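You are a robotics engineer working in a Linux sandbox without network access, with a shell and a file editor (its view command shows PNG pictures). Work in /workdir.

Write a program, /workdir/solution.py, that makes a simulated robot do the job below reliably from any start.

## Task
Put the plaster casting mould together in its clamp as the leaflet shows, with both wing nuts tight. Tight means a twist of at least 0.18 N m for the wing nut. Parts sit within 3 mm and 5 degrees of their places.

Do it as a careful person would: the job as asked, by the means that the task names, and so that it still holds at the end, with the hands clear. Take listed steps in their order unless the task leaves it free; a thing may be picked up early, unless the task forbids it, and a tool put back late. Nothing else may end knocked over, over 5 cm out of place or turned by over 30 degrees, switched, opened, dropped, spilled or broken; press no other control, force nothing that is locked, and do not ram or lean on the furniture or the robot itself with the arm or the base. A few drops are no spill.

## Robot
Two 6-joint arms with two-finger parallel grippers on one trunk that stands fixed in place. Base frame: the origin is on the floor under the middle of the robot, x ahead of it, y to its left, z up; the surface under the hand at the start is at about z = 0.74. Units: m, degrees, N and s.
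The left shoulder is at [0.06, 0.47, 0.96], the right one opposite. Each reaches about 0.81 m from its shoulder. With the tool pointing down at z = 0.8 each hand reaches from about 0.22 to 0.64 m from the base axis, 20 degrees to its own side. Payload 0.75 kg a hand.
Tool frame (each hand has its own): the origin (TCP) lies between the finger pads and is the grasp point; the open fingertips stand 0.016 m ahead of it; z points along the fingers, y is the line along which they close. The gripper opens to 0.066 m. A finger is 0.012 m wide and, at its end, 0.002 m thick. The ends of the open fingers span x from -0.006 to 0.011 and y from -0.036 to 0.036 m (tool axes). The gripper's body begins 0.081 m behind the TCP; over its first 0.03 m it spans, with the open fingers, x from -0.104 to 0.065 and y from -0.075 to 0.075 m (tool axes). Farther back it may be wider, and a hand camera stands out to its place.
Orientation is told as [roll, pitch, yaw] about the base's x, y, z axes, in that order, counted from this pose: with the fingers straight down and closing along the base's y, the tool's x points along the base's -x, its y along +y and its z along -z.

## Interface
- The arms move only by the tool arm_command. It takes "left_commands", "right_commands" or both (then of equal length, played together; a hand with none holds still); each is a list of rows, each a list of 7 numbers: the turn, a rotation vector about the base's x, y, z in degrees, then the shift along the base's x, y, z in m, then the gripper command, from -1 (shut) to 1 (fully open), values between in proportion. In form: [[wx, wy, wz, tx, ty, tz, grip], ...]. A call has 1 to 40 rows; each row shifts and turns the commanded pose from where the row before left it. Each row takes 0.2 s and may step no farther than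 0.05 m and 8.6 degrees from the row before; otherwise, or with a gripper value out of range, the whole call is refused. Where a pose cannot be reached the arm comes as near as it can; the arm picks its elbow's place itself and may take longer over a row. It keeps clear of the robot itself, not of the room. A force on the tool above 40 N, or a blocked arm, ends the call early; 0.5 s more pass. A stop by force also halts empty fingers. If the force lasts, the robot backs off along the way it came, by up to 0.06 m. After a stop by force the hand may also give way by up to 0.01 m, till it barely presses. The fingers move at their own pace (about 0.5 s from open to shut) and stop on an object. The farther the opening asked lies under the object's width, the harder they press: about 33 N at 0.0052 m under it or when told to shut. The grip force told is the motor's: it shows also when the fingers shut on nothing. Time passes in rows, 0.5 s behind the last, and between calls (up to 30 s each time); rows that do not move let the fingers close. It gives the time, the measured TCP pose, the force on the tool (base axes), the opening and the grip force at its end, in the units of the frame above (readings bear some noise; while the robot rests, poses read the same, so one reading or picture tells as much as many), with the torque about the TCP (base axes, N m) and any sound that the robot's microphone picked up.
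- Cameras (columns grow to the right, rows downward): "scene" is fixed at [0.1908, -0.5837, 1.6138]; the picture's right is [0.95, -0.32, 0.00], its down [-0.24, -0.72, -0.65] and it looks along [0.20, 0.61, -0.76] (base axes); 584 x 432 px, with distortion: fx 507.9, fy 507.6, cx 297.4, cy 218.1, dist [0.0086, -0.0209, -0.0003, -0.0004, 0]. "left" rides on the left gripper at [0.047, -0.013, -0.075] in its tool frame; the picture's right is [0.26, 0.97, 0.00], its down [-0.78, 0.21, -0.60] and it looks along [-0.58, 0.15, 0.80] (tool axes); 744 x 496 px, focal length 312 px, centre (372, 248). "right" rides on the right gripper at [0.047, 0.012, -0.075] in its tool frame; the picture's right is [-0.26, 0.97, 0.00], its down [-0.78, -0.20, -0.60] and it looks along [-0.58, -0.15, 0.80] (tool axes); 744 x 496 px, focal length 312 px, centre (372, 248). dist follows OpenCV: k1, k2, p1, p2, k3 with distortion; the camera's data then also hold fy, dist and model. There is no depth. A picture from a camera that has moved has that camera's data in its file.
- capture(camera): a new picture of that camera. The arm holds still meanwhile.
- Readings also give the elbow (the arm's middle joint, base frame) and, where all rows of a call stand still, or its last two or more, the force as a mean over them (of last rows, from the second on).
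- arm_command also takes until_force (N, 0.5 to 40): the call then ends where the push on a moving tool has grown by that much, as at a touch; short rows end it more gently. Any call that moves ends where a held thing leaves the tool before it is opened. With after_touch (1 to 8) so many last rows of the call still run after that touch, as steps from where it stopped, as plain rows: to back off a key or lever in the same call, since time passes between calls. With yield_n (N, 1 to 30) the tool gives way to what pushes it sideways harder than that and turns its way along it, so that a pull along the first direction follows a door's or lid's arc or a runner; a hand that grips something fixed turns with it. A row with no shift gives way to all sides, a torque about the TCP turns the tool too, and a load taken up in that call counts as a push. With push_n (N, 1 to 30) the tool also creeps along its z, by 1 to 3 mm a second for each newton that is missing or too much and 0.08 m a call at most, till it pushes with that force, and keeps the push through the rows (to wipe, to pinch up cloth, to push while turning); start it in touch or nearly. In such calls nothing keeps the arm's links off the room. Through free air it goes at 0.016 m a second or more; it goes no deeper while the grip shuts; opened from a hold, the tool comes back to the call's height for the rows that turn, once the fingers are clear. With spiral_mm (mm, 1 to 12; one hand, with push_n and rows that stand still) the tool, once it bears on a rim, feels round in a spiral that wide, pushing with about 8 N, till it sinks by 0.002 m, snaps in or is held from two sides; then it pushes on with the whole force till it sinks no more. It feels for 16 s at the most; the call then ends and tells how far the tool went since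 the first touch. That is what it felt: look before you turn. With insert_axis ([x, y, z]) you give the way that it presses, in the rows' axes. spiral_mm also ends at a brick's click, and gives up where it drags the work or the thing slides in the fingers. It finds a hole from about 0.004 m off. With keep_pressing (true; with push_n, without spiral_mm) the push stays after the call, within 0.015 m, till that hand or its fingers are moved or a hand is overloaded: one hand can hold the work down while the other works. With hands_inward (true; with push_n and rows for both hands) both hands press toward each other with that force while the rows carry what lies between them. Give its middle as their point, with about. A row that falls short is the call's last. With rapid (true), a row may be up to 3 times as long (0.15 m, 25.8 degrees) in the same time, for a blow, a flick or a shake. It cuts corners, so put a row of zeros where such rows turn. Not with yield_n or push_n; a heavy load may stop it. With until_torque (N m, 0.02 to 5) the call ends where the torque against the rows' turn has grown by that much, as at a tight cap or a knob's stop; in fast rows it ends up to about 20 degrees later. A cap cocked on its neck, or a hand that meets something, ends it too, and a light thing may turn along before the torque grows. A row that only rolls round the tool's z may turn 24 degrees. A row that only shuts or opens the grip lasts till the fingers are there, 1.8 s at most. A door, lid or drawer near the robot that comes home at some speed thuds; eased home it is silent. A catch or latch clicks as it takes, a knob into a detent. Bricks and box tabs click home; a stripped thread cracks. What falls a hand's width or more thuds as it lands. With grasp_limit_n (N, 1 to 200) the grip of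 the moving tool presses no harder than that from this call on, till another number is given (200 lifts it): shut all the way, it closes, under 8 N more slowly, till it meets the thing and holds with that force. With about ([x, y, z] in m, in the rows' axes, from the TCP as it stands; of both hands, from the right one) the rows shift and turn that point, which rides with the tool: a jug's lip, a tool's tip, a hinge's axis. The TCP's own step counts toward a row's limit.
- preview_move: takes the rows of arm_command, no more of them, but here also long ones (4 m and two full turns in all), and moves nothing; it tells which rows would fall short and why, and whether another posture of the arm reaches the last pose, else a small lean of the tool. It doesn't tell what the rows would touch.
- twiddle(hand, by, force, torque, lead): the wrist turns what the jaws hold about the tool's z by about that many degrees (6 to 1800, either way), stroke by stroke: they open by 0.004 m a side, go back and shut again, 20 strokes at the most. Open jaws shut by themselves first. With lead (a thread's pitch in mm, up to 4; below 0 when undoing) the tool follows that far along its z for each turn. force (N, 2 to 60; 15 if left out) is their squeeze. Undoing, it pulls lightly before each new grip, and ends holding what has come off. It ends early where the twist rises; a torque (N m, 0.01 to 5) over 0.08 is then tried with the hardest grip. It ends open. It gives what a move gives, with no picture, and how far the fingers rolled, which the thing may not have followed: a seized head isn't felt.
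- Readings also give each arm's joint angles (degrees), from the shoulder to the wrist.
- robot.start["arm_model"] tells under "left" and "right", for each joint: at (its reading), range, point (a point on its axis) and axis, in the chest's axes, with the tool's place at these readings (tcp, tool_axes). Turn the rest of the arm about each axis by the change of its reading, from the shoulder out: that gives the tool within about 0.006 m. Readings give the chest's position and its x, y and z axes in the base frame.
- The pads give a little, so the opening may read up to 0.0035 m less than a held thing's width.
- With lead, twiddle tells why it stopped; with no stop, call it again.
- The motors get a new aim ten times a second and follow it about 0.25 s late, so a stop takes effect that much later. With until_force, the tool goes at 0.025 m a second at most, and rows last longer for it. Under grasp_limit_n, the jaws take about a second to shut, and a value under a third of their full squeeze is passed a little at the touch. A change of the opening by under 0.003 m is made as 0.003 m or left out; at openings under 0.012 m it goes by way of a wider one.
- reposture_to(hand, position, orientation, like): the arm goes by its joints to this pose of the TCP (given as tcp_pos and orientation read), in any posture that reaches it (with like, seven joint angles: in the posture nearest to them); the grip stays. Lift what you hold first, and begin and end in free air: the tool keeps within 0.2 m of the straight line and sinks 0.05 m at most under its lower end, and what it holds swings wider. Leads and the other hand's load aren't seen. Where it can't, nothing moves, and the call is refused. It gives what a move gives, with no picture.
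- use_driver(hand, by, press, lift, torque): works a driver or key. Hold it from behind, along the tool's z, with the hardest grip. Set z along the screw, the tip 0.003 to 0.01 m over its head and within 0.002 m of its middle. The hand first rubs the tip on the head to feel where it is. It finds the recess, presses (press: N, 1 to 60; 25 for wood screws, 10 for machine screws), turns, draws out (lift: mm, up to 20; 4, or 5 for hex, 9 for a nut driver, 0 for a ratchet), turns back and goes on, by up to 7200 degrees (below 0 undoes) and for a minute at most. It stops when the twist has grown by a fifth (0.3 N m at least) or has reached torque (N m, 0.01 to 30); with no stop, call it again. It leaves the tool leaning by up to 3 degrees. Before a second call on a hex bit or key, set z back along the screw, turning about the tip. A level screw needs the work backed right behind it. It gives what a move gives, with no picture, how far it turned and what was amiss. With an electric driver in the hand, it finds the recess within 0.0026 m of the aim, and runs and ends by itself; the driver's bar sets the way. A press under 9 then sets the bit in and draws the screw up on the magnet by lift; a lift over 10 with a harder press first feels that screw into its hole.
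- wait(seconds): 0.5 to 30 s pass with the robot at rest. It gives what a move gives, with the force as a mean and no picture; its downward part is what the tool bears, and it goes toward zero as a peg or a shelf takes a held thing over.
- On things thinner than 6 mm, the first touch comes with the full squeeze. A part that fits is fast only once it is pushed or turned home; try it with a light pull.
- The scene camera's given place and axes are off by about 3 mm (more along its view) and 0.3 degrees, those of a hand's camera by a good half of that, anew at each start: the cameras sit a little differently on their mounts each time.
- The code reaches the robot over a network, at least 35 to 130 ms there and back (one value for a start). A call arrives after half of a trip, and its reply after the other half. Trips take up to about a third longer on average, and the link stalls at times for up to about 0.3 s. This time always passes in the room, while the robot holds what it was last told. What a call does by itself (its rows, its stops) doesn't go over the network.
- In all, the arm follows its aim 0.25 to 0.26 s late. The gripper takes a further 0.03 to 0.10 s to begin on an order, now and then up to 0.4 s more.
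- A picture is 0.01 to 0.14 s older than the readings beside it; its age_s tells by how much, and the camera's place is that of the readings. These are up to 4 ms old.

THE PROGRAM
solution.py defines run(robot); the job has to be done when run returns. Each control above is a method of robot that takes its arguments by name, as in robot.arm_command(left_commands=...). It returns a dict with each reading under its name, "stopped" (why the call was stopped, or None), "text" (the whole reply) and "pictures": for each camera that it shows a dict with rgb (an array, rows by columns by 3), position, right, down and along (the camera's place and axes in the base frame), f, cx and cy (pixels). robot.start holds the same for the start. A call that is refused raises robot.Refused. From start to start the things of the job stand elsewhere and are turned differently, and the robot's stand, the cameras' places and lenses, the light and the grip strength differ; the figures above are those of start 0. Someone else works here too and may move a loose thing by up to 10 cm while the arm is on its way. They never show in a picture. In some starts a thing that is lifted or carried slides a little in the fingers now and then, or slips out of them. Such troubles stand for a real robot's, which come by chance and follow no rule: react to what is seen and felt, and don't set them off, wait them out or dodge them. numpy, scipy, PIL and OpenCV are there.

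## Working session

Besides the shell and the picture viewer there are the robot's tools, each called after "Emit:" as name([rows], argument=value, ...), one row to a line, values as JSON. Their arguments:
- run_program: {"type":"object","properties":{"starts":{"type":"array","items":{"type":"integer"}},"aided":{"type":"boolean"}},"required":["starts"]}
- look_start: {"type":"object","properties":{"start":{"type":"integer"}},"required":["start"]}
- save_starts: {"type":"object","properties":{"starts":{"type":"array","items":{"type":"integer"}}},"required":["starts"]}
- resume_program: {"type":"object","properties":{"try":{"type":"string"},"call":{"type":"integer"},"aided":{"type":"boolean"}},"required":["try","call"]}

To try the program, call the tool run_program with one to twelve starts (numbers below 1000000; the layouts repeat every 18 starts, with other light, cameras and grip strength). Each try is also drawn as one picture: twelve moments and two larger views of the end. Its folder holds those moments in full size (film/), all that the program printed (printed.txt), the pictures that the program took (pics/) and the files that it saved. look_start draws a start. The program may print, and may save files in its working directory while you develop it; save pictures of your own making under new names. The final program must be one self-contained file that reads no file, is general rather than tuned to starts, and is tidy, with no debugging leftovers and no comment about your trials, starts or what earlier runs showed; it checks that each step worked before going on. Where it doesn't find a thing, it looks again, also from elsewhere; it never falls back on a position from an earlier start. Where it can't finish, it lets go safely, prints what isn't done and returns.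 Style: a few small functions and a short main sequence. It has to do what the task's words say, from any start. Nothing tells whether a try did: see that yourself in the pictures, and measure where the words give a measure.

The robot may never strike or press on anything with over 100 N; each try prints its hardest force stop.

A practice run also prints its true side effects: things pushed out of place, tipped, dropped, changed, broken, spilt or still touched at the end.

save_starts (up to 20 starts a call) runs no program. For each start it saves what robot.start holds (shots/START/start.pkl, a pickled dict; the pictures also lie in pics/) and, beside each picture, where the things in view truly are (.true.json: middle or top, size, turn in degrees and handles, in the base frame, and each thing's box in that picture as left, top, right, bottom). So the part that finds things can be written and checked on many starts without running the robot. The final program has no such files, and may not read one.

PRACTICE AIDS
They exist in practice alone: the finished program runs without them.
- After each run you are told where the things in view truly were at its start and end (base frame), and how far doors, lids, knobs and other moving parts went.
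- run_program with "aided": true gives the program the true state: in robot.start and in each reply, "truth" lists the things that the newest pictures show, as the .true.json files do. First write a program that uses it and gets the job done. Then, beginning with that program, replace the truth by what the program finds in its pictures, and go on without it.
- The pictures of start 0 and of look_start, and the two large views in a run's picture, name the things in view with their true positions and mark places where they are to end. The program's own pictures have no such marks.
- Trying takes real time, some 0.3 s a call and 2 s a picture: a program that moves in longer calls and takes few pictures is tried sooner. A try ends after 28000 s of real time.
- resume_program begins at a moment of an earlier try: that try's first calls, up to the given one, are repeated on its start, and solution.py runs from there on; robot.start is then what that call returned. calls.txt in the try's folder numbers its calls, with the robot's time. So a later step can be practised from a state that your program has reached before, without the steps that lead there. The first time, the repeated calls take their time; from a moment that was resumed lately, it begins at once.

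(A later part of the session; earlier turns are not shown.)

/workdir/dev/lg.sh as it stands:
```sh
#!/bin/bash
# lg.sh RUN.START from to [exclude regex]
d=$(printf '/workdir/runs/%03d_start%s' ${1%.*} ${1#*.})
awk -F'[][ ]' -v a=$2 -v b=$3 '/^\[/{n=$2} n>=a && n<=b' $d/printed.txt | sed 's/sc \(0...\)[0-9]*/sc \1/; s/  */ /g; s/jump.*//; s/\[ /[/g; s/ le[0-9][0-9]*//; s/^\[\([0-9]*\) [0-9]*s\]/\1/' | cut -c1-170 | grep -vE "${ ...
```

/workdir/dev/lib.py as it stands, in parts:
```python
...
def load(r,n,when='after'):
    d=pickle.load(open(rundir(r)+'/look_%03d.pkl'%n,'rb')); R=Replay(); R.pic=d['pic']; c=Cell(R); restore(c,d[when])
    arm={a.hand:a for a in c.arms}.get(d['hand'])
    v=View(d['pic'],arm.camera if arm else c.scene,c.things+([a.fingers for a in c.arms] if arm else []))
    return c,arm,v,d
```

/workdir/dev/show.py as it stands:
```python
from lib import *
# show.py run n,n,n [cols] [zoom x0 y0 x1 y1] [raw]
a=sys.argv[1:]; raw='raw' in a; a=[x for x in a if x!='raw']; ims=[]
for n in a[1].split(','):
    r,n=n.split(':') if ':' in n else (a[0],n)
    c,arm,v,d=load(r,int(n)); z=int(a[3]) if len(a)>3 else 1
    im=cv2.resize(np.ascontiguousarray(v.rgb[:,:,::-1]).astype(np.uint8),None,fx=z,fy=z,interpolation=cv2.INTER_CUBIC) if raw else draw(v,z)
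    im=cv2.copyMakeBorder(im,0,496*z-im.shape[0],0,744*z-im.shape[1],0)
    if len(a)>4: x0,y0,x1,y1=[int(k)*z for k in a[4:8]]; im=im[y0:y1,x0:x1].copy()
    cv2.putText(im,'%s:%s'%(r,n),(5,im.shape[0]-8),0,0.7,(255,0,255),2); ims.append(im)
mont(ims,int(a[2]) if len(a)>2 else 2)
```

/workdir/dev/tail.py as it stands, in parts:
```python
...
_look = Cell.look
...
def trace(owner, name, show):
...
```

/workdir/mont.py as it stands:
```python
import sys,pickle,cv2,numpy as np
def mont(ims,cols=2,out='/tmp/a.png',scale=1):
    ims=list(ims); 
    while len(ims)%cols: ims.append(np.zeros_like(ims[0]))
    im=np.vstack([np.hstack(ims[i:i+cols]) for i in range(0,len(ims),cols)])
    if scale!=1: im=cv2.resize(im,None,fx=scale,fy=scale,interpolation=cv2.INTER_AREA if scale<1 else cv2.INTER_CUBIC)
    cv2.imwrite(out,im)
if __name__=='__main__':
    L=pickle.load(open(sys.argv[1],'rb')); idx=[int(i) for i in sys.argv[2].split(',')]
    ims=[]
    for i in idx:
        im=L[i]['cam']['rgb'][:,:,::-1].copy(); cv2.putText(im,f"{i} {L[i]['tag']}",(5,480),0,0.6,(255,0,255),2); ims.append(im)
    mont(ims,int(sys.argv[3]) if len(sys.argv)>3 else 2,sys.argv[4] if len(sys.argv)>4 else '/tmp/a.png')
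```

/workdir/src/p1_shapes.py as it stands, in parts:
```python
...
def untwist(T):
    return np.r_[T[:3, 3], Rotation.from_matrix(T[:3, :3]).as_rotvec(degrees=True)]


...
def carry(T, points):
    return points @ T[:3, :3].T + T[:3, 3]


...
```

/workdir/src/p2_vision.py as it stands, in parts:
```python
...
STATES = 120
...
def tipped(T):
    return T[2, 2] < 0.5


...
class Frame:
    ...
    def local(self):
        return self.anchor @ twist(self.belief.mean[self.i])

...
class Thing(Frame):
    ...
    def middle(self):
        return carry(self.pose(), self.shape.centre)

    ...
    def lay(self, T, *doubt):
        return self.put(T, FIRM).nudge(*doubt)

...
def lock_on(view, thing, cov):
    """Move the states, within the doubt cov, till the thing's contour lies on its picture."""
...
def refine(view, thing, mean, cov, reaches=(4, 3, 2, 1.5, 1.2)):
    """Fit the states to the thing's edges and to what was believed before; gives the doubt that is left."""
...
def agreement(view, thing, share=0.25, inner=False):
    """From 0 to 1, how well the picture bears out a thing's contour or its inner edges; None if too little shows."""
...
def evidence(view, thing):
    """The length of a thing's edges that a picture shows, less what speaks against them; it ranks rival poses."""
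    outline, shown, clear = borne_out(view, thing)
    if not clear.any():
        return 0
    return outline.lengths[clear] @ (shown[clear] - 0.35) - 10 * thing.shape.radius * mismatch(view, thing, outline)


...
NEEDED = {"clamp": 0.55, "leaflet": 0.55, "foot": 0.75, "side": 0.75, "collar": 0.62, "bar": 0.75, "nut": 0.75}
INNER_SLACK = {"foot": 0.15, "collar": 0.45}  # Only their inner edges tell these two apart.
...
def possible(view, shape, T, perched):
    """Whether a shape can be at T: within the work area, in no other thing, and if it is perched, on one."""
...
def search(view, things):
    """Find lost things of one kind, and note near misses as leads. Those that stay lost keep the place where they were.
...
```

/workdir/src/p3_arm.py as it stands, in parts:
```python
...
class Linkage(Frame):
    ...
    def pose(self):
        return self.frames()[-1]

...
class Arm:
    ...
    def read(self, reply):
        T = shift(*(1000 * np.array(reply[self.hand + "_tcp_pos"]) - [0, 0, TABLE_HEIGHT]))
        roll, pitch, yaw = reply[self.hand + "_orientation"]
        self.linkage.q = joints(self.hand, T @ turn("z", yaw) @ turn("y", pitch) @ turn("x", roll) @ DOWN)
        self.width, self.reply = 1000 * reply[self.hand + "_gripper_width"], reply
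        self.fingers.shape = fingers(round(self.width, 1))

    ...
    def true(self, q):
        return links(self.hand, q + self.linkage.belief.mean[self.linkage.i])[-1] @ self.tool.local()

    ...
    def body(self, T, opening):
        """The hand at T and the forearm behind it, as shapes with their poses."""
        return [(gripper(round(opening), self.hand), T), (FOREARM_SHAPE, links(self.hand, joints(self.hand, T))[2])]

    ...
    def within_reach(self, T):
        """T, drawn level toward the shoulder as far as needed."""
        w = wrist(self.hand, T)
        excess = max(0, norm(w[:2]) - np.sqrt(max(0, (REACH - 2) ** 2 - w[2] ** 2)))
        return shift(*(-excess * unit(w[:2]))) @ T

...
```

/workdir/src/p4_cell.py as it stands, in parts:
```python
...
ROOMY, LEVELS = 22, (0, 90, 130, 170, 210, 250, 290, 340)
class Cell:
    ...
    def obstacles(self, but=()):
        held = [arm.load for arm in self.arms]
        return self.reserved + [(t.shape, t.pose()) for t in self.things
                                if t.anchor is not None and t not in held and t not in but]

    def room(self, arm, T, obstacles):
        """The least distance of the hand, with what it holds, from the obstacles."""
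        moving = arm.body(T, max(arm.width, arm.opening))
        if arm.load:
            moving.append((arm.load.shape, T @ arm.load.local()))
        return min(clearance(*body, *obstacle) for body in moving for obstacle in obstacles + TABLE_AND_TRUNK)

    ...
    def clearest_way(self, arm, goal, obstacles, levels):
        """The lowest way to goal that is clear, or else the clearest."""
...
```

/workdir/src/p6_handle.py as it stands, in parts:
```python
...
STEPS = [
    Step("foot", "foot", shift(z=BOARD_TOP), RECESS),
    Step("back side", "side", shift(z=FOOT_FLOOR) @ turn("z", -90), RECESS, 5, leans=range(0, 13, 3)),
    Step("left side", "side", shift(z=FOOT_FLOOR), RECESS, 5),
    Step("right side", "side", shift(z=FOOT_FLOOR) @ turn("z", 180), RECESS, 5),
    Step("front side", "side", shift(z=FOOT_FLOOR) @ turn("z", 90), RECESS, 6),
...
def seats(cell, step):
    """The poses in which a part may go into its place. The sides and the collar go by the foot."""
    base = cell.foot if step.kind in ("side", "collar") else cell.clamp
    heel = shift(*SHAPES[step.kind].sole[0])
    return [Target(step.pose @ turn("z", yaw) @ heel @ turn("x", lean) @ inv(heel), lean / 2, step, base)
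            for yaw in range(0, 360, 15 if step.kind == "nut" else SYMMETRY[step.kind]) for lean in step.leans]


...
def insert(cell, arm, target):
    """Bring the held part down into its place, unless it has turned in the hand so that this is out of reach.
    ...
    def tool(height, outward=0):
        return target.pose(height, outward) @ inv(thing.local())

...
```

```bash
cd /workdir/dev; cat > /tmp/q.py <<'E'
import glob,re,numpy as np
np.set_printoptions(linewidth=200,suppress=True,precision=0)
out={}
for d in sorted(glob.glob('/workdir/runs/0[56]*_start*')):
    try: L=open(d+'/printed.txt').read().split('\n')
    except OSError: continue
    cur=None
    for l in L:
        m=re.search(r'\] PLACE (\w+) (\w+)',l)
        if m: cur=m[1]+' '+m[2]
        m=re.search(r'held.* off \[(.*?)\]',l)
        if m and cur:
            out.setdefault(cur,[]).append((np.array(m[1].split(),float),d[-11:])); cur=None
for k,v in sorted(out.items()):
    A=np.array([x[0] for x in v]); med=np.median(A,0)
    print(k,len(A),'med',med,'p5',np.percentile(A,5,0),'p95',np.percentile(A,95,0),'worst',[(x[1],x[0]) for x in sorted(v,key=lambda x:-np.linalg.norm(x[0]-med))[:3]])
E
python /tmp/q.py
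```

```text
bar bar 16 med [ 1.  2. 42.] p5 [-2. -2. -0.] p95 [22. 70. 46.] worst [('056_start87', array([ 78., 266., -97.])), ('061_start98', array([ 1., -1., 32.])), ('061_start92', array([ 2.,  4., 34.]))]
bar spot 5 med [ 0.  0. 15.] p5 [-2. -6. 11.] p95 [ 1.  3. 18.] worst [('056_start84', array([ 1., -7., 18.])), ('061_start98', array([ 0.,  3., 11.])), ('061_start93', array([-1.,  2., 12.]))]
collar collar 15 med [ 0. -0. 23.] p5 [-2. -3. 17.] p95 [ 5.  5. 26.] worst [('056_start84', array([-3.,  5.,  9.])), ('056_start87', array([ 8.,  6., 26.])), ('061_start94', array([ 4.,  0., 24.]))]
collar spot 1 med [ 1.  3. 13.] p5 [ 1.  3. 13.] p95 [ 1.  3. 13.] worst [('061_start93', array([ 1.,  3., 13.]))]
foot foot 23 med [ 1. -2. 23.] p5 [-2. -3. 15.] p95 [ 4.  3. 27.] worst [('061_start97', array([-3.,  3., 12.])), ('052_start72', array([ 2., -1., 15.])), ('056_start84', array([ 1.,  3., 27.]))]
foot spot 3 med [-2.  1. 14.] p5 [-2. -0. 13.] p95 [-0.  2. 16.] worst [('061_start96', array([-0., -0., 14.])), ('052_start75', array([-2.,  1., 16.])), ('061_start93', array([-2.,  2., 13.]))]
nut left 18 med [-1.  0. 23.] p5 [-118. -118. -114.] p95 [28.  6. 28.] worst [('061_start93', array([ 173., -385., -119.])), ('061_start93', array([-212.,  -71., -108.])), ('061_start93', array([-102.,   25., -113.]))]
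nut right 15 med [ 1.  1. 25.] p5 [-1. -2. 22.] p95 [ 4.  2. 26.] worst [('061_start98', array([ 1.,  1., 20.])), ('061_start94', array([ 0., -3., 23.])), ('056_start88', array([ 4.,  1., 25.]))]
nut spot 15 med [ 0. -1. 16.] p5 [-2. -3. 14.] p95 [ 2.  4. 17.] worst [('056_start82', array([-2.,  5., 13.])), ('056_start84', array([ 3.,  3., 17.])), ('061_start90', array([-0., -4., 15.]))]
side back 28 med [ 8. -4. 19.] p5 [-149. -212.  -11.] p95 [79.  1. 26.] worst [('052_start81', array([-124., -233.,   -7.])), ('052_start72', array([ -48., -258.,  -11.])), ('052_start72', array([ 165., -132.,  -11.]))]
side front 17 med [-11.   0.  24.] p5 [-14.  -6.  18.] p95 [ 2. 13. 28.] worst [('056_start89', array([ 2., 14., 22.])), ('056_start88', array([  2., -11.,  24.])), ('061_start90', array([ 3., 10., 24.]))]
side left 20 med [ 2.  8. 24.] p5 [-3. -3. 12.] p95 [12. 15. 27.] worst [('056_start89', array([ 8., -2.,  8.])), ('061_start92', array([13.,  2., 12.])), ('061_start90', array([12., -4., 27.]))]
side right 19 med [-1. -7. 24.] p5 [ -9. -12.  16.] p95 [13.  2. 32.] worst [('061_start95', array([17.,  2., 70.])), ('056_start88', array([12.,  2., 27.])), ('055_start72', array([-12.,  -1.,  22.]))]
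side spot 73 med [ 0. -1. 17.] p5 [-3. -7. 12.] p95 [ 7.  3. 20.] worst [('052_start72', array([132., 366.,  12.])), ('056_start82', array([ 225., -236.,   19.])), ('052_start76', array([253., -52.,  17.]))]
```

```bash
cd /workdir; for d in runs/056_start* runs/061_start*; do echo $d $(grep -h 'PLACE foot foot' $d/printed.txt | tail -1 | cut -d'[' -f3); done; grep -n "seat = step" -B2 -A2 old/src_044/*.py | head -30; ls old
```

```text
runs/056_start82 0. 0. 18. 0. 0. 0.] cost 0.0
runs/056_start83 0. 0. 18. 0. 0. 0.] cost 0.0
runs/056_start84 0. 0. 18. -0. -0. -90.] cost 0.0
runs/056_start85 0. 0. 18. 0. 0. 0.] cost 0.0
runs/056_start86 0. 0. 18. 0. 0. 0.] cost 0.0
runs/056_start87 0. 0. 18. 0. 0. 0.] cost 0.0
runs/056_start88 0. 0. 18. 0. 0. 90.] cost 0.0
runs/056_start89 0. 0. 18. -0. -0. -90.] cost 0.0
runs/061_start90 0. 0. 18. -0. -0. -90.] cost 0.0
runs/061_start91 0. 0. 18. 0. 0. 0.] cost 0.0
runs/061_start92 0. 0. 18. -0. -0. -90.] cost 0.0
runs/061_start93 0. 0. 18. 0. 0. 0.] cost 0.0
runs/061_start94 0. 0. 18. 0. 0. 0.] cost 0.0
runs/061_start95 0. 0. 18. 0. 0. 0.] cost 0.0
runs/061_start96 0. 0. 18. -0. -0. -90.] cost 0.0
runs/061_start97 0. 0. 18. -0. -0. -90.] cost 0.0
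runs/061_start98 0. 0. 18. 0. 0. 0.] cost 0.0
runs/061_start99 0. 0. 18. 0. 0. 0.] cost 0.0
old/src_044/p6_handle.py-192-    arm.grip(let_go(arm.width))
old/src_044/p6_handle.py-193-    if step:
old/src_044/p6_handle.py:194:        thing.put(step.pose @ upright(inv(step.pose) @ target.local), PLAY[thing.kind], target.base).seat = step
old/src_044/p6_handle.py-195-    else:
old/src_044/p6_handle.py-196-        thing.put(upright(thing.pose()), flat(2, 2))
ba.py
ba2.py
base.py
explore.py
geo.py
models.py
src_033
src_036
src_041
src_044
src_056
survey.py
t1.py
t2.py
t3.py
t4.py
t5.py
t6.py
topview.py
```

```bash
cd /workdir/dev; cat > /tmp/q.py <<'E'
import sys; sys.path.insert(0,'/workdir/dev')
from lib import *
c,arm,v,d=load('61.95',47)
th=arm.load; t=seats(c,STEPS[3])[0]
above=t.above()@inv(th.local()); goal=arm.within_reach(above)
print('above',above[:3,3],'goal',goal[:3,3],'clamp',untwist(c.clamp.pose()))
other=c.other(arm); obs=c.obstacles()+other.body(other.tool.pose(),other.opening)
path=c.clearest_way(arm,goal,obs,LEVELS)
for q in path:
    T=arm.true(q); P=T@th.local()
    print(q.round(1),T[:3,3].round(),(carry(P,th.shape.sole)-carry(t.pose(),th.shape.sole)).mean(0).round(),round(c.room(arm,T,obs),1))
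print('cmd-q',arm.command-arm.linkage.q,arm.heading)
E
python /tmp/q.py
```

```text
above [484.7 -40.8 124.2] goal [484.7 -40.8 124.2] clamp [484.5   7.    0.   -0.    0.    0.6]
[  9.1  39.6  72.5  20.3  68.8 -88.2] [ 564. -318.  111.] [  71. -294.    9.] 30
[  9.1  37.8  71.   19.8  71.8 -86.9] [ 564. -318.  134.] [  71. -294.   32.] 30
[  9.1  36.3  69.1  19.4  75.  -85.6] [ 564. -318.  157.] [  71. -294.   55.] 30
[  9.1  35.1  66.7  19.1  78.4 -84.3] [ 564. -318.  181.] [  71. -294.   78.] 30
[  9.1  34.2  63.8  18.8  82.  -82.9] [ 564. -318.  204.] [  71. -294.  102.] 30
[  9.1  33.6  60.4  18.7  85.7 -81.5] [ 564. -318.  227.] [  71. -294.  125.] 30
[  9.1  33.4  56.3  18.6  89.8 -80.1] [ 564. -318.  250.] [  71. -294.  148.] 30
[ 11.2  34.2  55.   16.7  89.7 -73.2] [ 564. -304.  248.] [  69. -281.  146.] 30
[ 13.4  34.9  53.7  14.9  89.7 -66.3] [ 563. -290.  247.] [  67. -269.  145.] 30
[ 15.5  35.6  52.3  13.1  89.7 -59.5] [ 562. -276.  245.] [  65. -256.  144.] 30
[ 17.7  36.3  51.   11.2  89.6 -52.6] [ 561. -262.  244.] [  63. -243.  143.] 30
[ 19.8  37.1  49.7   9.4  89.6 -45.7] [ 559. -248.  243.] [  61. -229.  142.] 30
[ 22.   37.8  48.4   7.6  89.5 -38.9] [ 557. -233.  243.] [  58. -215.  142.] 30
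[ 24.1  38.5  47.1   5.7  89.5 -32. ] [ 555. -218.  242.] [  55. -201.  141.] 30
[ 26.3  39.3  45.7   3.9  89.5 -25.1] [ 552. -204.  242.] [  52. -186.  141.] 30
[ 28.4  40.   44.4   2.1  89.4 -18.3] [ 548. -189.  241.] [  49. -171.  141.] 30.0
[ 30.6  40.7  43.1   0.2  89.4 -11.4] [ 545. -174.  241.] [  45. -155.  141.] 30.0
[32.7 41.5 41.8 -1.6 89.4 -4.6] [ 540. -159.  242.] [  42. -140.  141.] 30.0
[34.9 42.2 40.5 -3.5 89.3  2.3] [ 535. -144.  242.] [  37. -124.  141.] 30.0
[37.  42.9 39.1 -5.3 89.3  9.2] [ 530. -129.  243.] [  33. -108.  141.] 30.0
[39.2 43.7 37.8 -7.1 89.2 16. ] [ 524. -114.  243.] [ 28. -92. 142.] 27.5
[41.3 44.4 36.5 -9.  89.2 22.9] [517. -99. 244.] [ 24. -76. 142.] 27.5
[ 43.4  45.1  35.2 -10.8  89.2  29.8] [510. -85. 245.] [ 18. -59. 143.] 28.6
[ 45.6  45.8  33.9 -12.6  89.1  36.6] [502. -70. 247.] [ 13. -43. 144.] 30.0
[ 47.7  46.6  32.5 -14.5  89.1  43.5] [494. -55. 248.] [  7. -26. 146.] 30.0
[ 49.9  47.3  31.2 -16.3  89.1  50.4] [485. -41. 250.] [  0. -10. 148.] 30.0
[ 49.9  45.8  38.2 -16.4  83.8  51.8] [485. -41. 229.] [  0. -10. 127.] 25.5
[ 49.9  45.2  43.2 -16.6  79.5  52.9] [485. -41. 208.] [  0. -10. 106.] 25.5
[ 49.9  45.3  47.1 -16.9  75.7  54. ] [485. -41. 187.] [  0. -10.  85.] 14.9
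[ 49.9  45.7  50.3 -17.2  72.2  55. ] [485. -41. 166.] [  0. -10.  64.] 6.4
[ 49.9  46.5  52.8 -17.5  69.   56. ] [485. -41. 145.] [  0. -10.  43.] 6.4
[ 49.9  47.6  54.8 -17.9  66.   57. ] [485. -41. 124.] [  0. -10.  22.] 6.4
cmd-q [ 0.1 -1.9 -1.8  0.4  0.3  0.2] [ 1. -1. -1. -1.  1.  1.]
```

```bash
cd /workdir/dev; ./lg.sh 61.99 112 160; python show.py 61.99 38,39,40,41,42,43,44,45,46 3
```

```text
112 look 36 right si100 si92 nu89 nu90 
113 settle 1 calls miss [0.2 -0.2 -0.4] max 0.3 q [12. 29. 101. -3. 66. -8.]
116 look 37 right si100 si93 nu84 nu91 
116 held w 15.9 sc 0.92 [-10.8 36.2 68.7 23.1 0.6 -177.8] err [1.9 0.3 1.2]
116 PICK side right t15 s0 l0 w16 w 15.9 in hand [0.1 -0.3 -0.1 0.3 0.2 0.7] score 0.93
116 PLACE side left side [0. 0. 14. 0. 0. 0.] cost 0.0
122 look 38 right cl75 fo32 si6 si90 
123 look 39 left cl73 fo76 si89 si71 
123 held w 14.2 sc 0.86 [-17.1 33.5 82.4 24.9 5. -177.1] off [1.8 15.2 12.6] rot [3.3 0.7 0.3] err [2.6 1.1 0.6]
125 settle 2 calls miss [-0.9 1.1 -0.1] max 1.6 q [50. 50. 50. -17. 74. -131.]
126 look 40 right cl76 fo60 si85 si91 
127 look 41 left cl81 fo91 si91 si95 
127 held w 13.9 sc 0.95 [-17.3 32.7 82.7 25. 5.9 -176.9] off [1.8 7.1 15.5] rot [0.4 -0.1 0.1] err [2.8 1.4 0.5]
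128 settle 1 calls miss [0.1 1.3 -1.3] max 1.4 q [50. 50. 50. -17. 73. -131.]
130 look 42 right cl79 fo61 si93 si82 
131 look 43 left cl79 fo91 si90 si81 
131 held w 13.9 sc 0.93 [-18.6 31.8 83. 25.9 7. -176.1] off [0.1 5.1 6.2] rot [1.3 0. -0. ] err [3.2 2.4 0.2]
132 STOPPED stopped in row 4 (right hand): the held thing left the tool; the commanded pose is now the measured one
Trying again, since the side has slipped out of the hand.
137 look 44 scene cl60 fo57 co64 ba79 si97 si97 si?0 si74 nu?22 nu?0 39.0s
137 PLAN side at [398.7 -330.5 35. ] right t30 s0 l0 w16 cost 1.9 seat margin 5 0.6s
141 look 45 right si100 si? nu97 nu91 
143 settle 2 calls miss [-1.3 -0.1 0.6] max 1.3 q [16. 37. 87. 7. 86. 10.]
144 look 46 right si100 si? nu94 
146 settle 2 calls miss [0.9 0.6 1.2] max 1.2 q [17. 37. 91. 7. 82. 10.]
149 look 47 right si97 si? 
149 held w 17.4 sc 0.96 [-28.2 37.4 60. 44.7 -3.8 -168.1] off [-90.8 -264.2 -9.9] rot [0.3 -1.2 173.1] err [1.1 0.5 0.1]
149 PICK side right t30 s0 l0 w16 w 17.4 in hand [-0.5 -1.6 -1.7 -4. 0.2 5.1] score 0.97
149 PLACE side left side [0. 0. 14. 0. 0. 0.] cost 0.0
152 TEXT astray [52.1 39.2 72.4 -29.5 48. -122.8] [52.8 37.1 71. -30.3 48.1 -123.2] [52.9 37.1 0. 70.9 -30.5 48.1 -123.1] 12
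155 TEXT astray [51.9 39.2 72.4 -29. 48.2 -122.7] [52.5 37. 71. -30.1 48.5 -123.1] [52.6 37. 0. 70.9 -30.1 48.5 -123.1] 15
Trying again, since the arm was stopped on its way.
155 PLACE side spot [346.1 65.1 0. 0. 0. 120. ] cost 4.1
```

View /tmp/a.png

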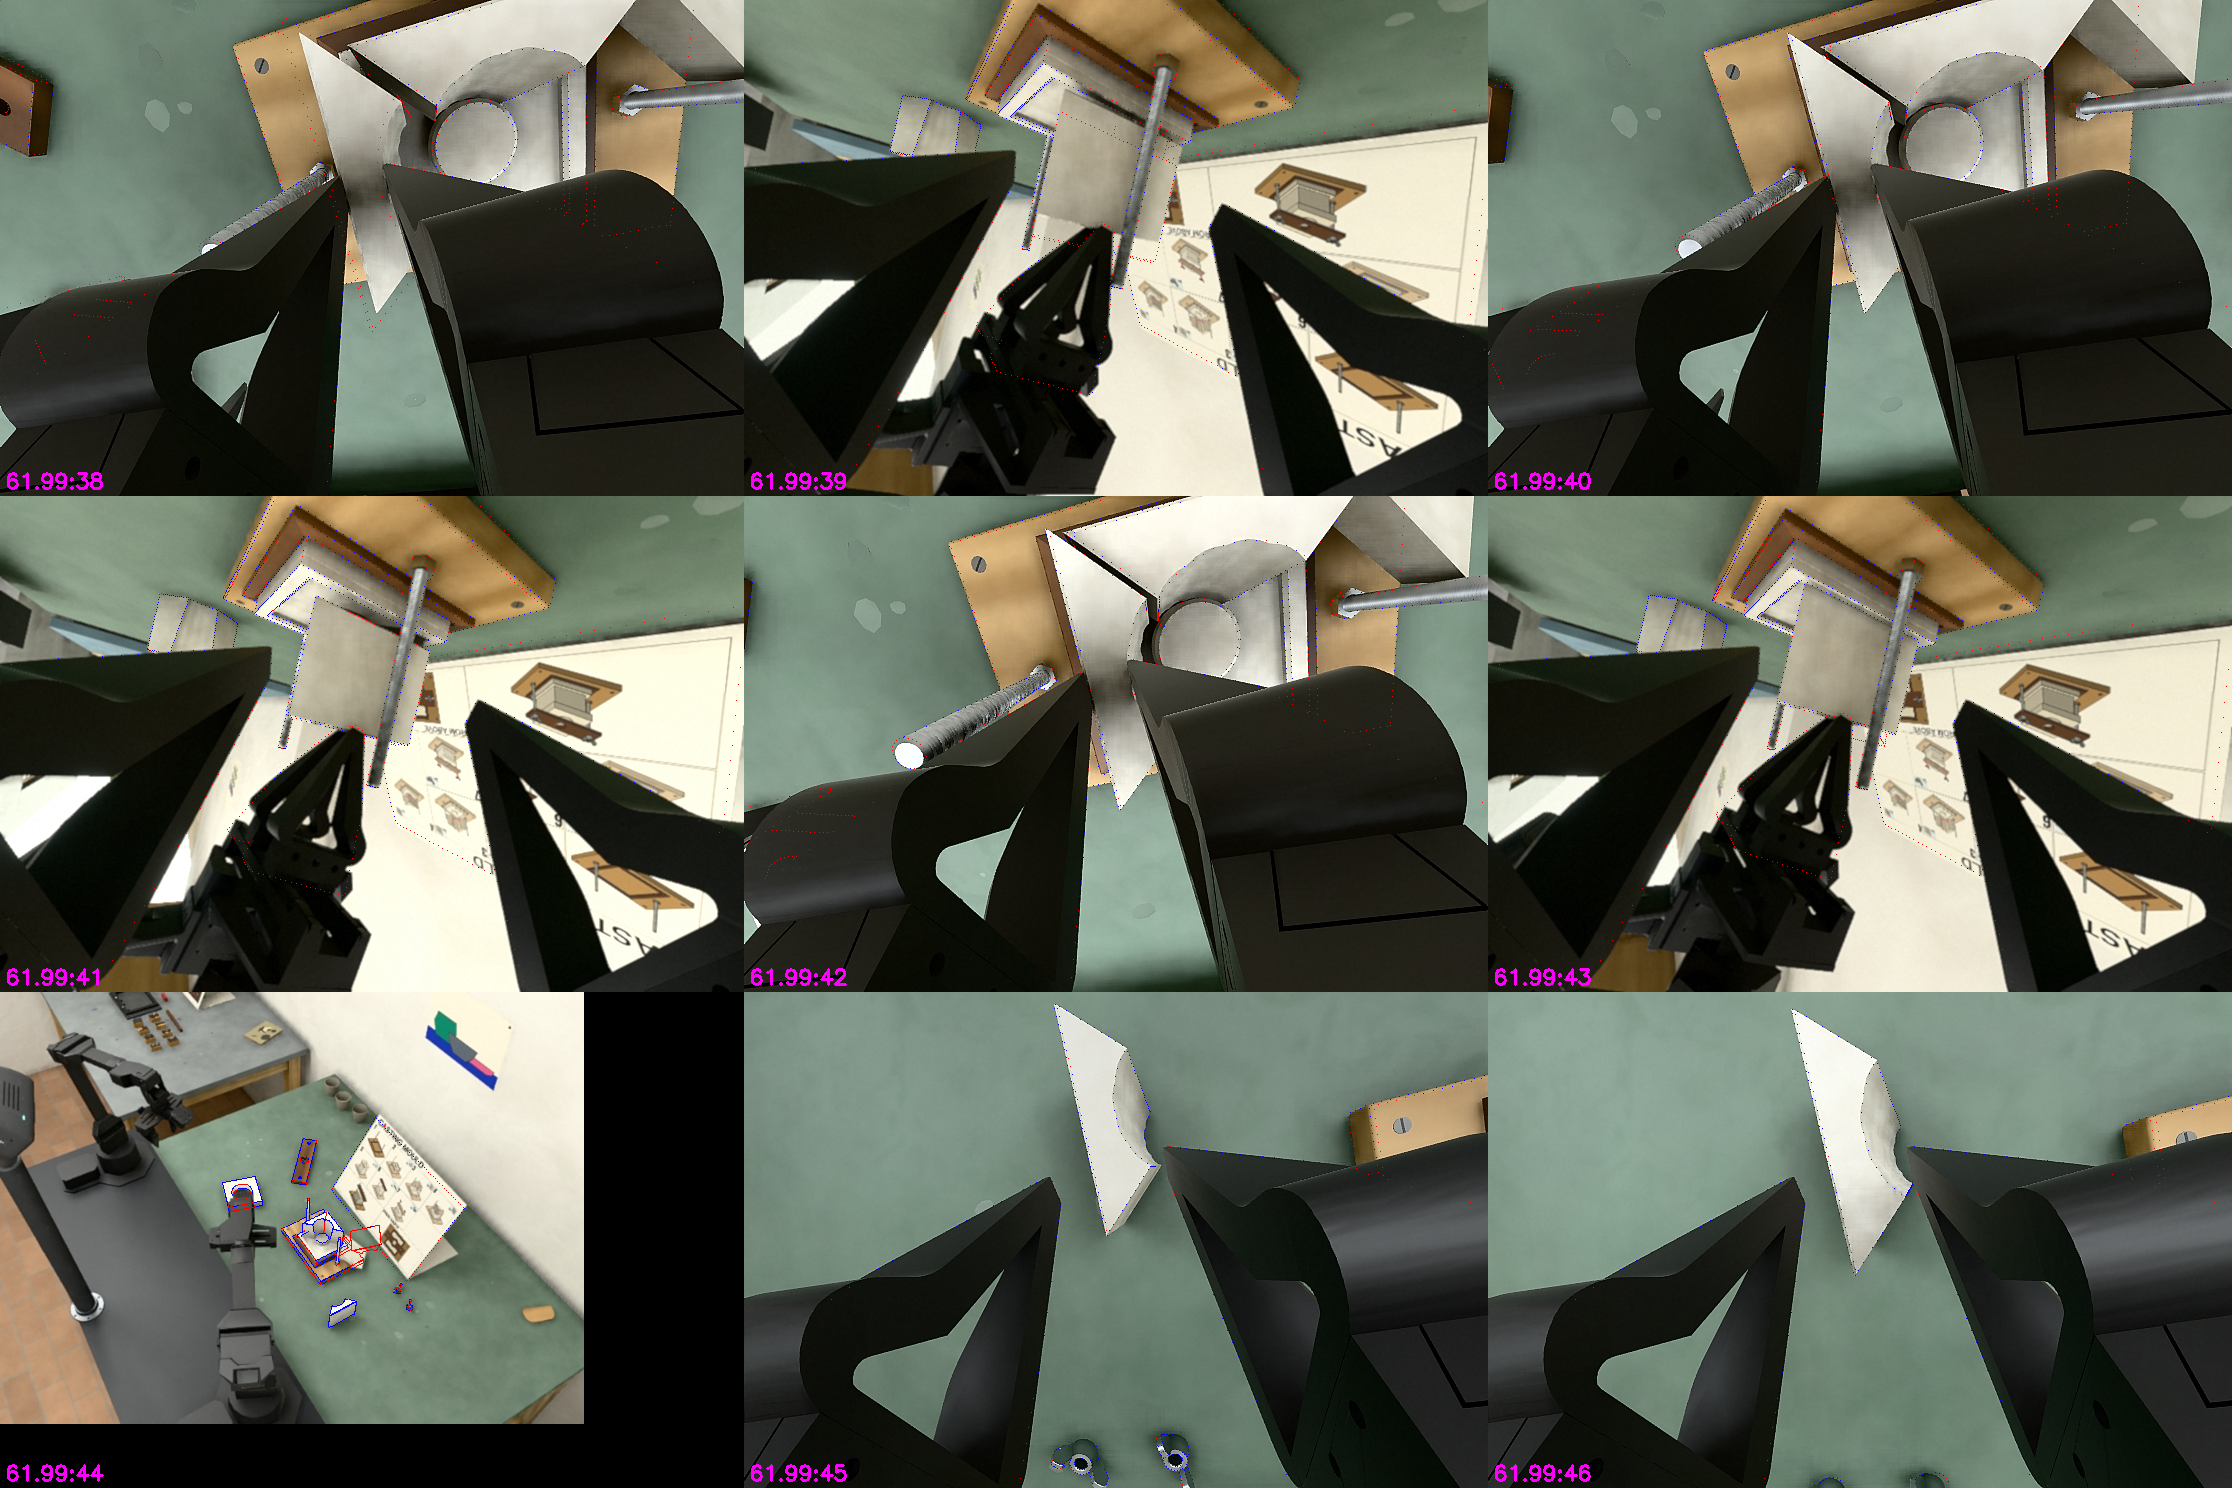

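```bash
cd /workdir/dev; cat > /tmp/q.py <<'E'
import sys; sys.path.insert(0,'/workdir/dev')
from lib import *
for n,w in ((43,'after'),(44,'before'),(44,'after')):
    c,arm,v,d=load('61.99',n,w)
    print(n,w)
    for t in c.things[5:]: print('  ',t.kind,t.lost,t.fell,t.score,t.seat and t.seat.name,None if t.anchor is None else (t.middle().round(),untwist(t.pose())[3:].round()))
print([(x['name'],x['centre'],x['yaw'],x['tilt']) for x in d['truth']])
E
python /tmp/q.py; python show.py 61.99 44 1 3 200 130 480 350
```

```text
43 after
   side False False 0.8959715962409973 None (array([ 397., -330.,   35.]), array([ -0.,   0., 179.]))
   side False False 0.8124865889549255 None (array([487., -63.,  73.]), array([ 1.,  0., -0.]))
   side False True None None (array([ 582., -196.,   84.]), array([ 82., -41.,  -7.]))
   side False False None back side (array([517., -97.,  67.]), array([ -0.,  -0., -90.]))
   nut False False None None (array([ 595., -347.,   10.]), array([  0.,  -0., 110.]))
   nut False False None None (array([ 591., -410.,   10.]), array([ -0.,  -0., 144.]))
44 before
   side False False 0.8959715962409973 None (array([ 397., -330.,   35.]), array([ -0.,   0., 179.]))
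   side True True 0.933714747428894 None (array([489., -72.,  35.]), array([0., 0., 0.]))
   side False True None None (array([ 582., -196.,   84.]), array([ 82., -41.,  -7.]))
   side False False None back side (array([517., -97.,  67.]), array([ -0.,  -0., -90.]))
   nut False False None None (array([ 595., -347.,   10.]), array([  0.,  -0., 110.]))
   nut False False None None (array([ 591., -410.,   10.]), array([ -0.,  -0., 144.]))
44 after
   side False False 0.9712861776351929 None (array([ 399., -330.,   35.]), array([   0.,   -0., -180.]))
   side False True 0.9702590107917786 None (array([502., -47.,  35.]), array([ 0., -0.,  1.]))
   side True True 0.0 None (array([ 582., -196.,   84.]), array([ 82., -41.,  -7.]))
   side False False 0.7417096495628357 back side (array([518., -98.,  67.]), array([ -0.,  -0., -90.]))
   nut True False 0.21878781547857246 None (array([ 595., -347.,   10.]), array([  0.,  -0., 110.]))
   nut True False 0.0 None (array([ 591., -410.,   10.]), array([ -0.,  -0., 144.]))
[('mould foot', [0.484, -0.099, 0.772], 0.0, 0), ('mould side', [0.514, -0.1, 0.807], 89.0, 0), ('mould side', [0.484, -0.07, 0.807], -180.0, 0), ('mould side', [0.395, -0.333, 0.775], 0.0, 0), ('mould side', [0.53, -0.186, 0.779], 134.0, 91), ('pouring collar', [0.368, 0.212, 0.751], -16.0, 0), ('clamp bar', [0.627, 0.239, 0.746], 48.0, 0), ('wing nut', [0.592, -0.347, 0.75], -160.0, 0), ('wing nut', [0.589, -0.409, 0.75], -126.0, 0)]
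```

View /tmp/a.png

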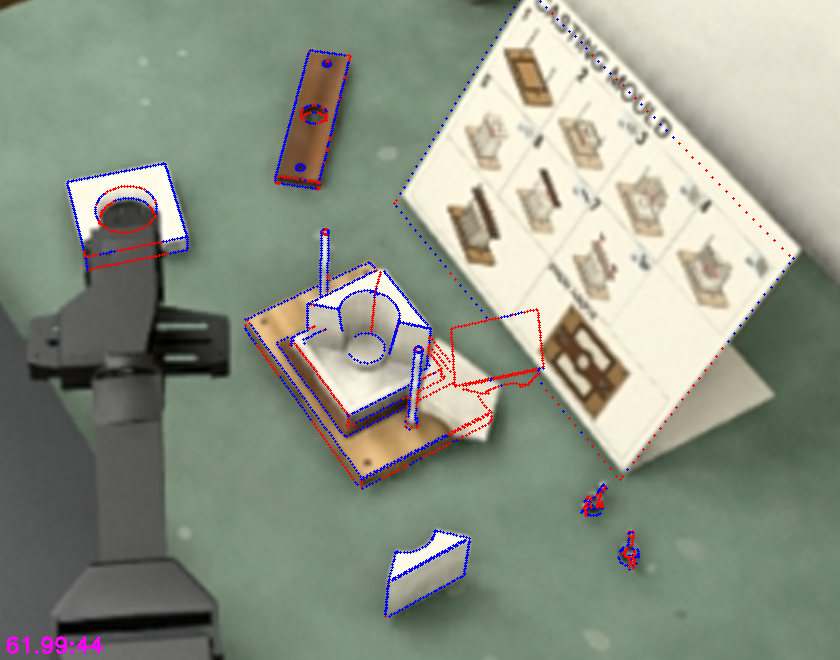

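```bash
cd /workdir/dev; ./lg.sh 61.99 66 90; cat t22.py; python show.py 61.99 22,23 2
```

```text
66 settle 3 calls miss [-1.7 -1.4 -3.2] max 2.5 q [23. 55. 50. 17. 66. -70.]
68 TEXT astray [23.7 51.9 47.4 17. 69. -68.5] [23.5 54. 49.5 16.9 68.3 -68.7] [23.5 54. 0. 49.5 16.9 68.3 -68.8] 4
69 look 21 right cl37 fo83 ba95 si87 
69 held w 15.4 sc 0.87 [25.4 37.3 70. -31.3 0. -176.4] err [3. 0.3 0.1]
69 PICK side right t-20 s0 l0 w16 w 15.4 in hand [3.6 0.2 2.3 0.2 0.1 0.8] score 0.87
69 PLACE side back side [0. 0. 14. 0. 0. -90.] cost 0.0
71 STOPPED stopped in row 12 (right hand): the held thing left the tool; the commanded pose is now the measured one
Trying again, since the side has slipped out of the hand.
74 look 22 scene cl56 fo59 co58 ba80 si97 si87 si? si85 nu?13 nu?0 37.2s
77 look 23 right cl58 fo71 ba57 si92 nu91 nu? 
77 PLAN side at [357.1 -139.1 35. ] right t-15 s0 l0 w16 cost 2.0 seat margin 5 0.3s
81 look 24 right cl79 fo95 si99 nu60 nu80 
82 settle 1 calls miss [2.3 0.1 1.9] max 2.4 q [51. 20. 111. -12. 35. 28.]
83 look 25 right cl65 fo89 si98 
85 settle 2 calls miss [0.2 -1. 0.6] max 1.1 q [51. 24. 110. -12. 33. 27.]
88 look 26 right fo79 si87 nu86 
88 held w 15.7 sc 0.86 [18.7 36.4 67.9 -23.7 0.9 -178. ] off [-163.2 -41.3 -8.7] rot [-0.3 -0.5 -62. ] err [3.8 0.6 0.3]
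88 PICK side right t-15 s0 l0 w16 w 15.7 in hand [1.3 0. -1. 0.6 0.2 0.4] score 0.87
88 PLACE side back side [0. 0. 14. 0. 0. -90.] cost 0.0
# replay a search on a saved look: t22.py RUN.START kind n,n,..
from lib import *
r,kind=sys.argv[1:3]; ims=[]
for n in map(int,sys.argv[3].split(',')):
    c,arm,v,d=load(r,n); tr=[(np.array(x['centre'])*1000-[0,0,740],x['tilt']) for x in d['truth'] or [] if kind in x['name']]
    L=[t for t in c.things if t.kind==kind and not t.seat and (t.lost or tipped(t.pose()) or len(sys.argv)>4)]
    for t in L: t.lost=t.fell=True
    t0=time.time(); search(v,L); e=v.camera.pose()[:3,3]
    print(n,'%.0fs'%(time.time()-t0),[(t.middle().round().tolist(),round(t.score or 0,2),'tilt %.0f'%np.degrees(np.arccos(min(1,t.pose()[2,2]))),[((t.middle()-p).round().tolist(),a) for p,a in sorted(tr,key=lambda p:norm(p[0]-t.middle()))[:1]]) for t in L if not t.lost],'leads',[(round(l.score,2),l.place.round().tolist()) for l in v.leads[:2]],'unfound',[(p.round().tolist(),a,int(norm(p-e))) for p,a in tr if all(t.lost or norm(t.middle()-p)>15 for t in c.things if t.kind==kind)],flush=True)
    ims.append(draw(v))
cv2.imwrite('/tmp/a.png',mont(ims,2) if 0 else np.vstack([np.hstack([cv2.resize(i,(744,496)) for i in (ims+ims[:1])[k:k+2]]) for k in range(0,min(6,len(ims)),2)]))
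```

View /tmp/a.png

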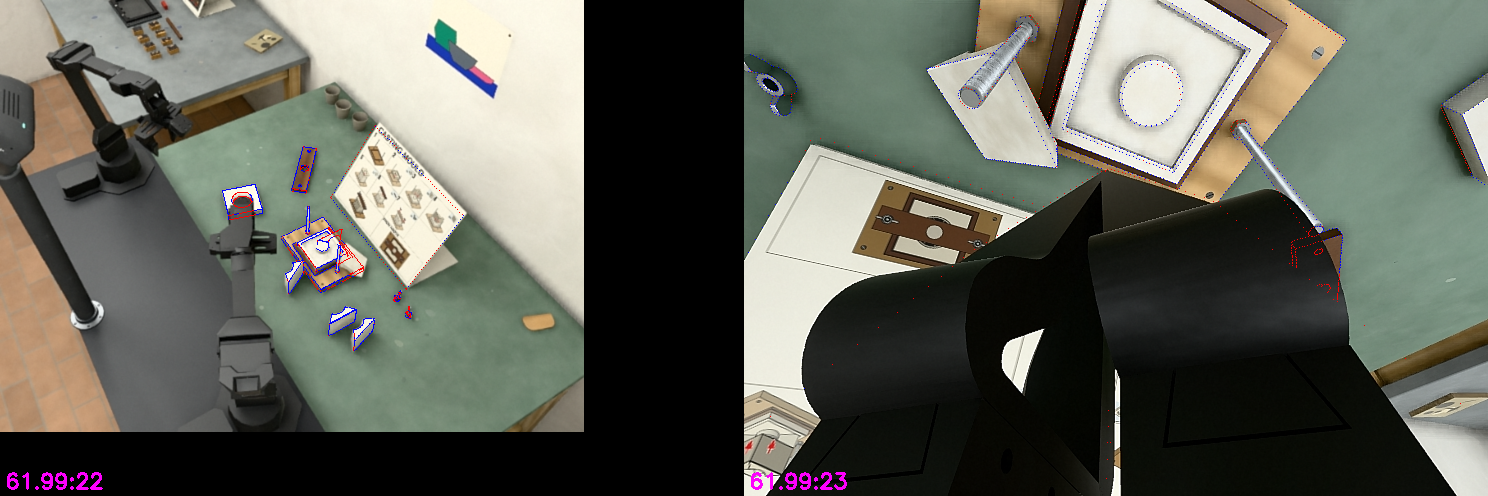

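```bash
cd /workdir/dev; cat > /tmp/q.py <<'E'
import sys; sys.path.insert(0,'/workdir/dev')
from lib import *
for n in range(22,45):
    c,arm,v,d=load('61.99',n); t=c.things[7]
    print(n,d['hand'],t.lost,t.score and round(t.score,2),None if t.anchor is None else (t.middle().round(),untwist(t.pose())[3:].round()),np.sqrt(np.diag(c.belief.cov)[t.i]).round(1))
E
python /tmp/q.py
```

```text
22 None True None (array([ 525., -102.,   35.]), array([0., 0., 0.])) [6.4 6.  0.  0.  0.  4. ]
23 right False 0.92 (array([ 534., -186.,   41.]), array([ 84.,  88., 122.])) [0.8 0.6 0.8 0.2 0.2 0.2]
24 right False None (array([ 534., -186.,   41.]), array([ 84.,  88., 122.])) [1.6 1.2 1.7 1.  1.2 0.2]
25 right False None (array([ 534., -186.,   41.]), array([ 84.,  88., 122.])) [2.1 1.6 2.3 1.3 1.7 0.2]
26 right False None (array([ 534., -186.,   41.]), array([ 84.,  88., 122.])) [2.5 2.  2.8 1.6 2.1 0.2]
27 right False None (array([ 534., -186.,   41.]), array([ 84.,  88., 122.])) [2.9 2.3 3.2 1.9 2.4 0.2]
28 left False 1.0 (array([ 580., -195.,   85.]), array([ 84., -41.,  -7.])) [14.3 11.   5.3  3.3  1.2  2.5]
29 right False None (array([ 580., -195.,   85.]), array([ 84., -41.,  -7.])) [14.4 11.1  5.5  3.3  1.8  2.5]
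30 left False None (array([ 580., -195.,   85.]), array([ 84., -41.,  -7.])) [14.5 11.1  5.7  3.4  2.3  2.5]
31 right False None (array([ 580., -195.,   85.]), array([ 84., -41.,  -7.])) [14.6 11.1  5.9  3.4  2.7  2.5]
32 left False 1.0 (array([ 582., -196.,   84.]), array([ 82., -41.,  -7.])) [13.3 10.1  4.3  2.4  1.   2.4]
33 right False None (array([ 582., -196.,   84.]), array([ 82., -41.,  -7.])) [13.4 10.2  4.6  2.5  1.7  2.4]
34 left False None (array([ 582., -196.,   84.]), array([ 82., -41.,  -7.])) [13.5 10.2  4.8  2.5  2.2  2.4]
35 right False None (array([ 582., -196.,   84.]), array([ 82., -41.,  -7.])) [13.6 10.2  5.1  2.6  2.6  2.4]
36 right False None (array([ 582., -196.,   84.]), array([ 82., -41.,  -7.])) [13.7 10.2  5.3  2.6  3.   2.4]
37 right False None (array([ 582., -196.,   84.]), array([ 82., -41.,  -7.])) [13.8 10.3  5.5  2.7  3.3  2.4]
38 right False None (array([ 582., -196.,   84.]), array([ 82., -41.,  -7.])) [13.9 10.3  5.7  2.8  3.6  2.4]
39 left False None (array([ 582., -196.,   84.]), array([ 82., -41.,  -7.])) [14.  10.3  5.9  2.8  3.8  2.4]
40 right False None (array([ 582., -196.,   84.]), array([ 82., -41.,  -7.])) [14.1 10.3  6.1  2.9  4.1  2.4]
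41 left False None (array([ 582., -196.,   84.]), array([ 82., -41.,  -7.])) [14.2 10.3  6.3  2.9  4.3  2.4]
42 right False None (array([ 582., -196.,   84.]), array([ 82., -41.,  -7.])) [14.3 10.4  6.5  3.   4.5  2.4]
43 left False None (array([ 582., -196.,   84.]), array([ 82., -41.,  -7.])) [14.4 10.4  6.6  3.   4.7  2.4]
44 None True 0.0 (array([ 582., -196.,   84.]), array([ 82., -41.,  -7.])) [6.  2.4 6.  1.5 3.7 0.1]
```

```bash
cd /workdir/dev; cat > /tmp/q.py <<'E'
import sys; sys.path.insert(0,'/workdir/dev')
from lib import *
import lib
LOG=[]
def try_pose(view, thing, T, perched):
    belief = thing.belief
    for _ in range(1 + perched):
        T = thing.lay(T, 0.1 * thing.shape.radius, 6, perched).pose()
        own = np.zeros((STATES, STATES))
        own[thing.i, thing.i] = belief.cov[thing.i, thing.i]
        mean = belief.mean.copy()
        lock_on(view, thing, own if perched else own / 4)
        left=refine(view, thing, mean, own, (3, 2, 1.2))
        score, T = agreement(view, thing, share=0.5) or 0, thing.pose()
    vague=np.trace(np.linalg.pinv(own[thing.i,thing.i],1e-8)@left[thing.i,thing.i])
    if thing.kind in INNER_SLACK:
        score = min(score, (agreement(view, thing, inner=True) or 0) + INNER_SLACK[thing.kind])
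    ev=evidence(view,thing) if score>0.7 else 0
    thing.anchor = None
    if score>NEEDED[thing.kind] and possible(view,thing.shape,T,perched): LOG.append((thing.kind,round(score,2),round(vague,3),round(ev),perched,carry(T,thing.shape.centre).round().tolist(),'tip' if tipped(T) else 'up'))
    return score, T
lib.try_pose=try_pose
for a in sys.argv[1:]:
    r,n=a.split(':'); c,arm,v,d=load(r,int(n),'before'); c.robot.pic=d['pic']; LOG.clear(); t0=time.time()
    lib._look(c,arm,d['seek'])
    tr=[(x['name'],np.array(x['centre'])*1000-[0,0,740]) for x in d['truth'] or []]
    print(a,d['hand'],'%.0fs'%(time.time()-t0)); seen=[]
    for l in sorted(LOG,key=lambda l:-l[1]):
        if any(norm(np.array(l[5])-s)<8 for s in seen): continue
        seen.append(np.array(l[5])); print('   ',*l,'err %.0f'%min([norm(p-l[5]) for k,p in tr if l[0] in k],default=999))
E
./lg.sh 61.95 270 310 | grep -E 'look|PLAN'; (python /tmp/q.py 61.99:28 61.99:23 61.99:1 61.99:2 61.95:1 > /tmp/o1.txt &) ; sleep 100; cat /tmp/o1.txt
```

```text
271 look 96 left cl74 fo45 si90 si65 si100 si33 nu90 nu87 
274 look 97 left cl69 fo35 si98 si69 si98 nu87 nu78 
283 look 98 left cl75 fo43 si90 si?49 si100 si37 nu90 nu83 
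286 look 99 scene cl77 fo46 co89 ba87 si21 si77 si54 si92 nu?48 nu?46 3.9s
286 PLAN side at [595.6 6.2 35. ] left t45 s0 l0 w16 cost 9.6 SPOT margin 5 4.3s
290 look 100 left cl77 fo51 si89 si59 si100 si35 nu92 nu87 
293 look 101 left cl68 fo35 si96 si59 si100 nu87 
298 look 102 left cl64 fo40 si91 si?9 si98 si47 nu93 nu79 
300 look 103 scene cl73 fo44 co90 ba88 si15 si?73 si51 si92 nu51 nu?48 32.1s
303 look 104 left cl90 fo55 si87 si76 si96 si98 nu91 nu? 
```

```bash
cd /workdir/dev; cat /tmp/o1.txt; timeout 500 python /tmp/q.py 61.95:99 61.95:103 61.95:104; python show.py 61.95 96,98,99,100,103,104 3
```

```text
61.95:99 None 4s
61.95:103 None 35s
61.95:104 left 57s
    side 0.86 0.048 92 True [729.0, 204.0, 48.0] tip err 246
```

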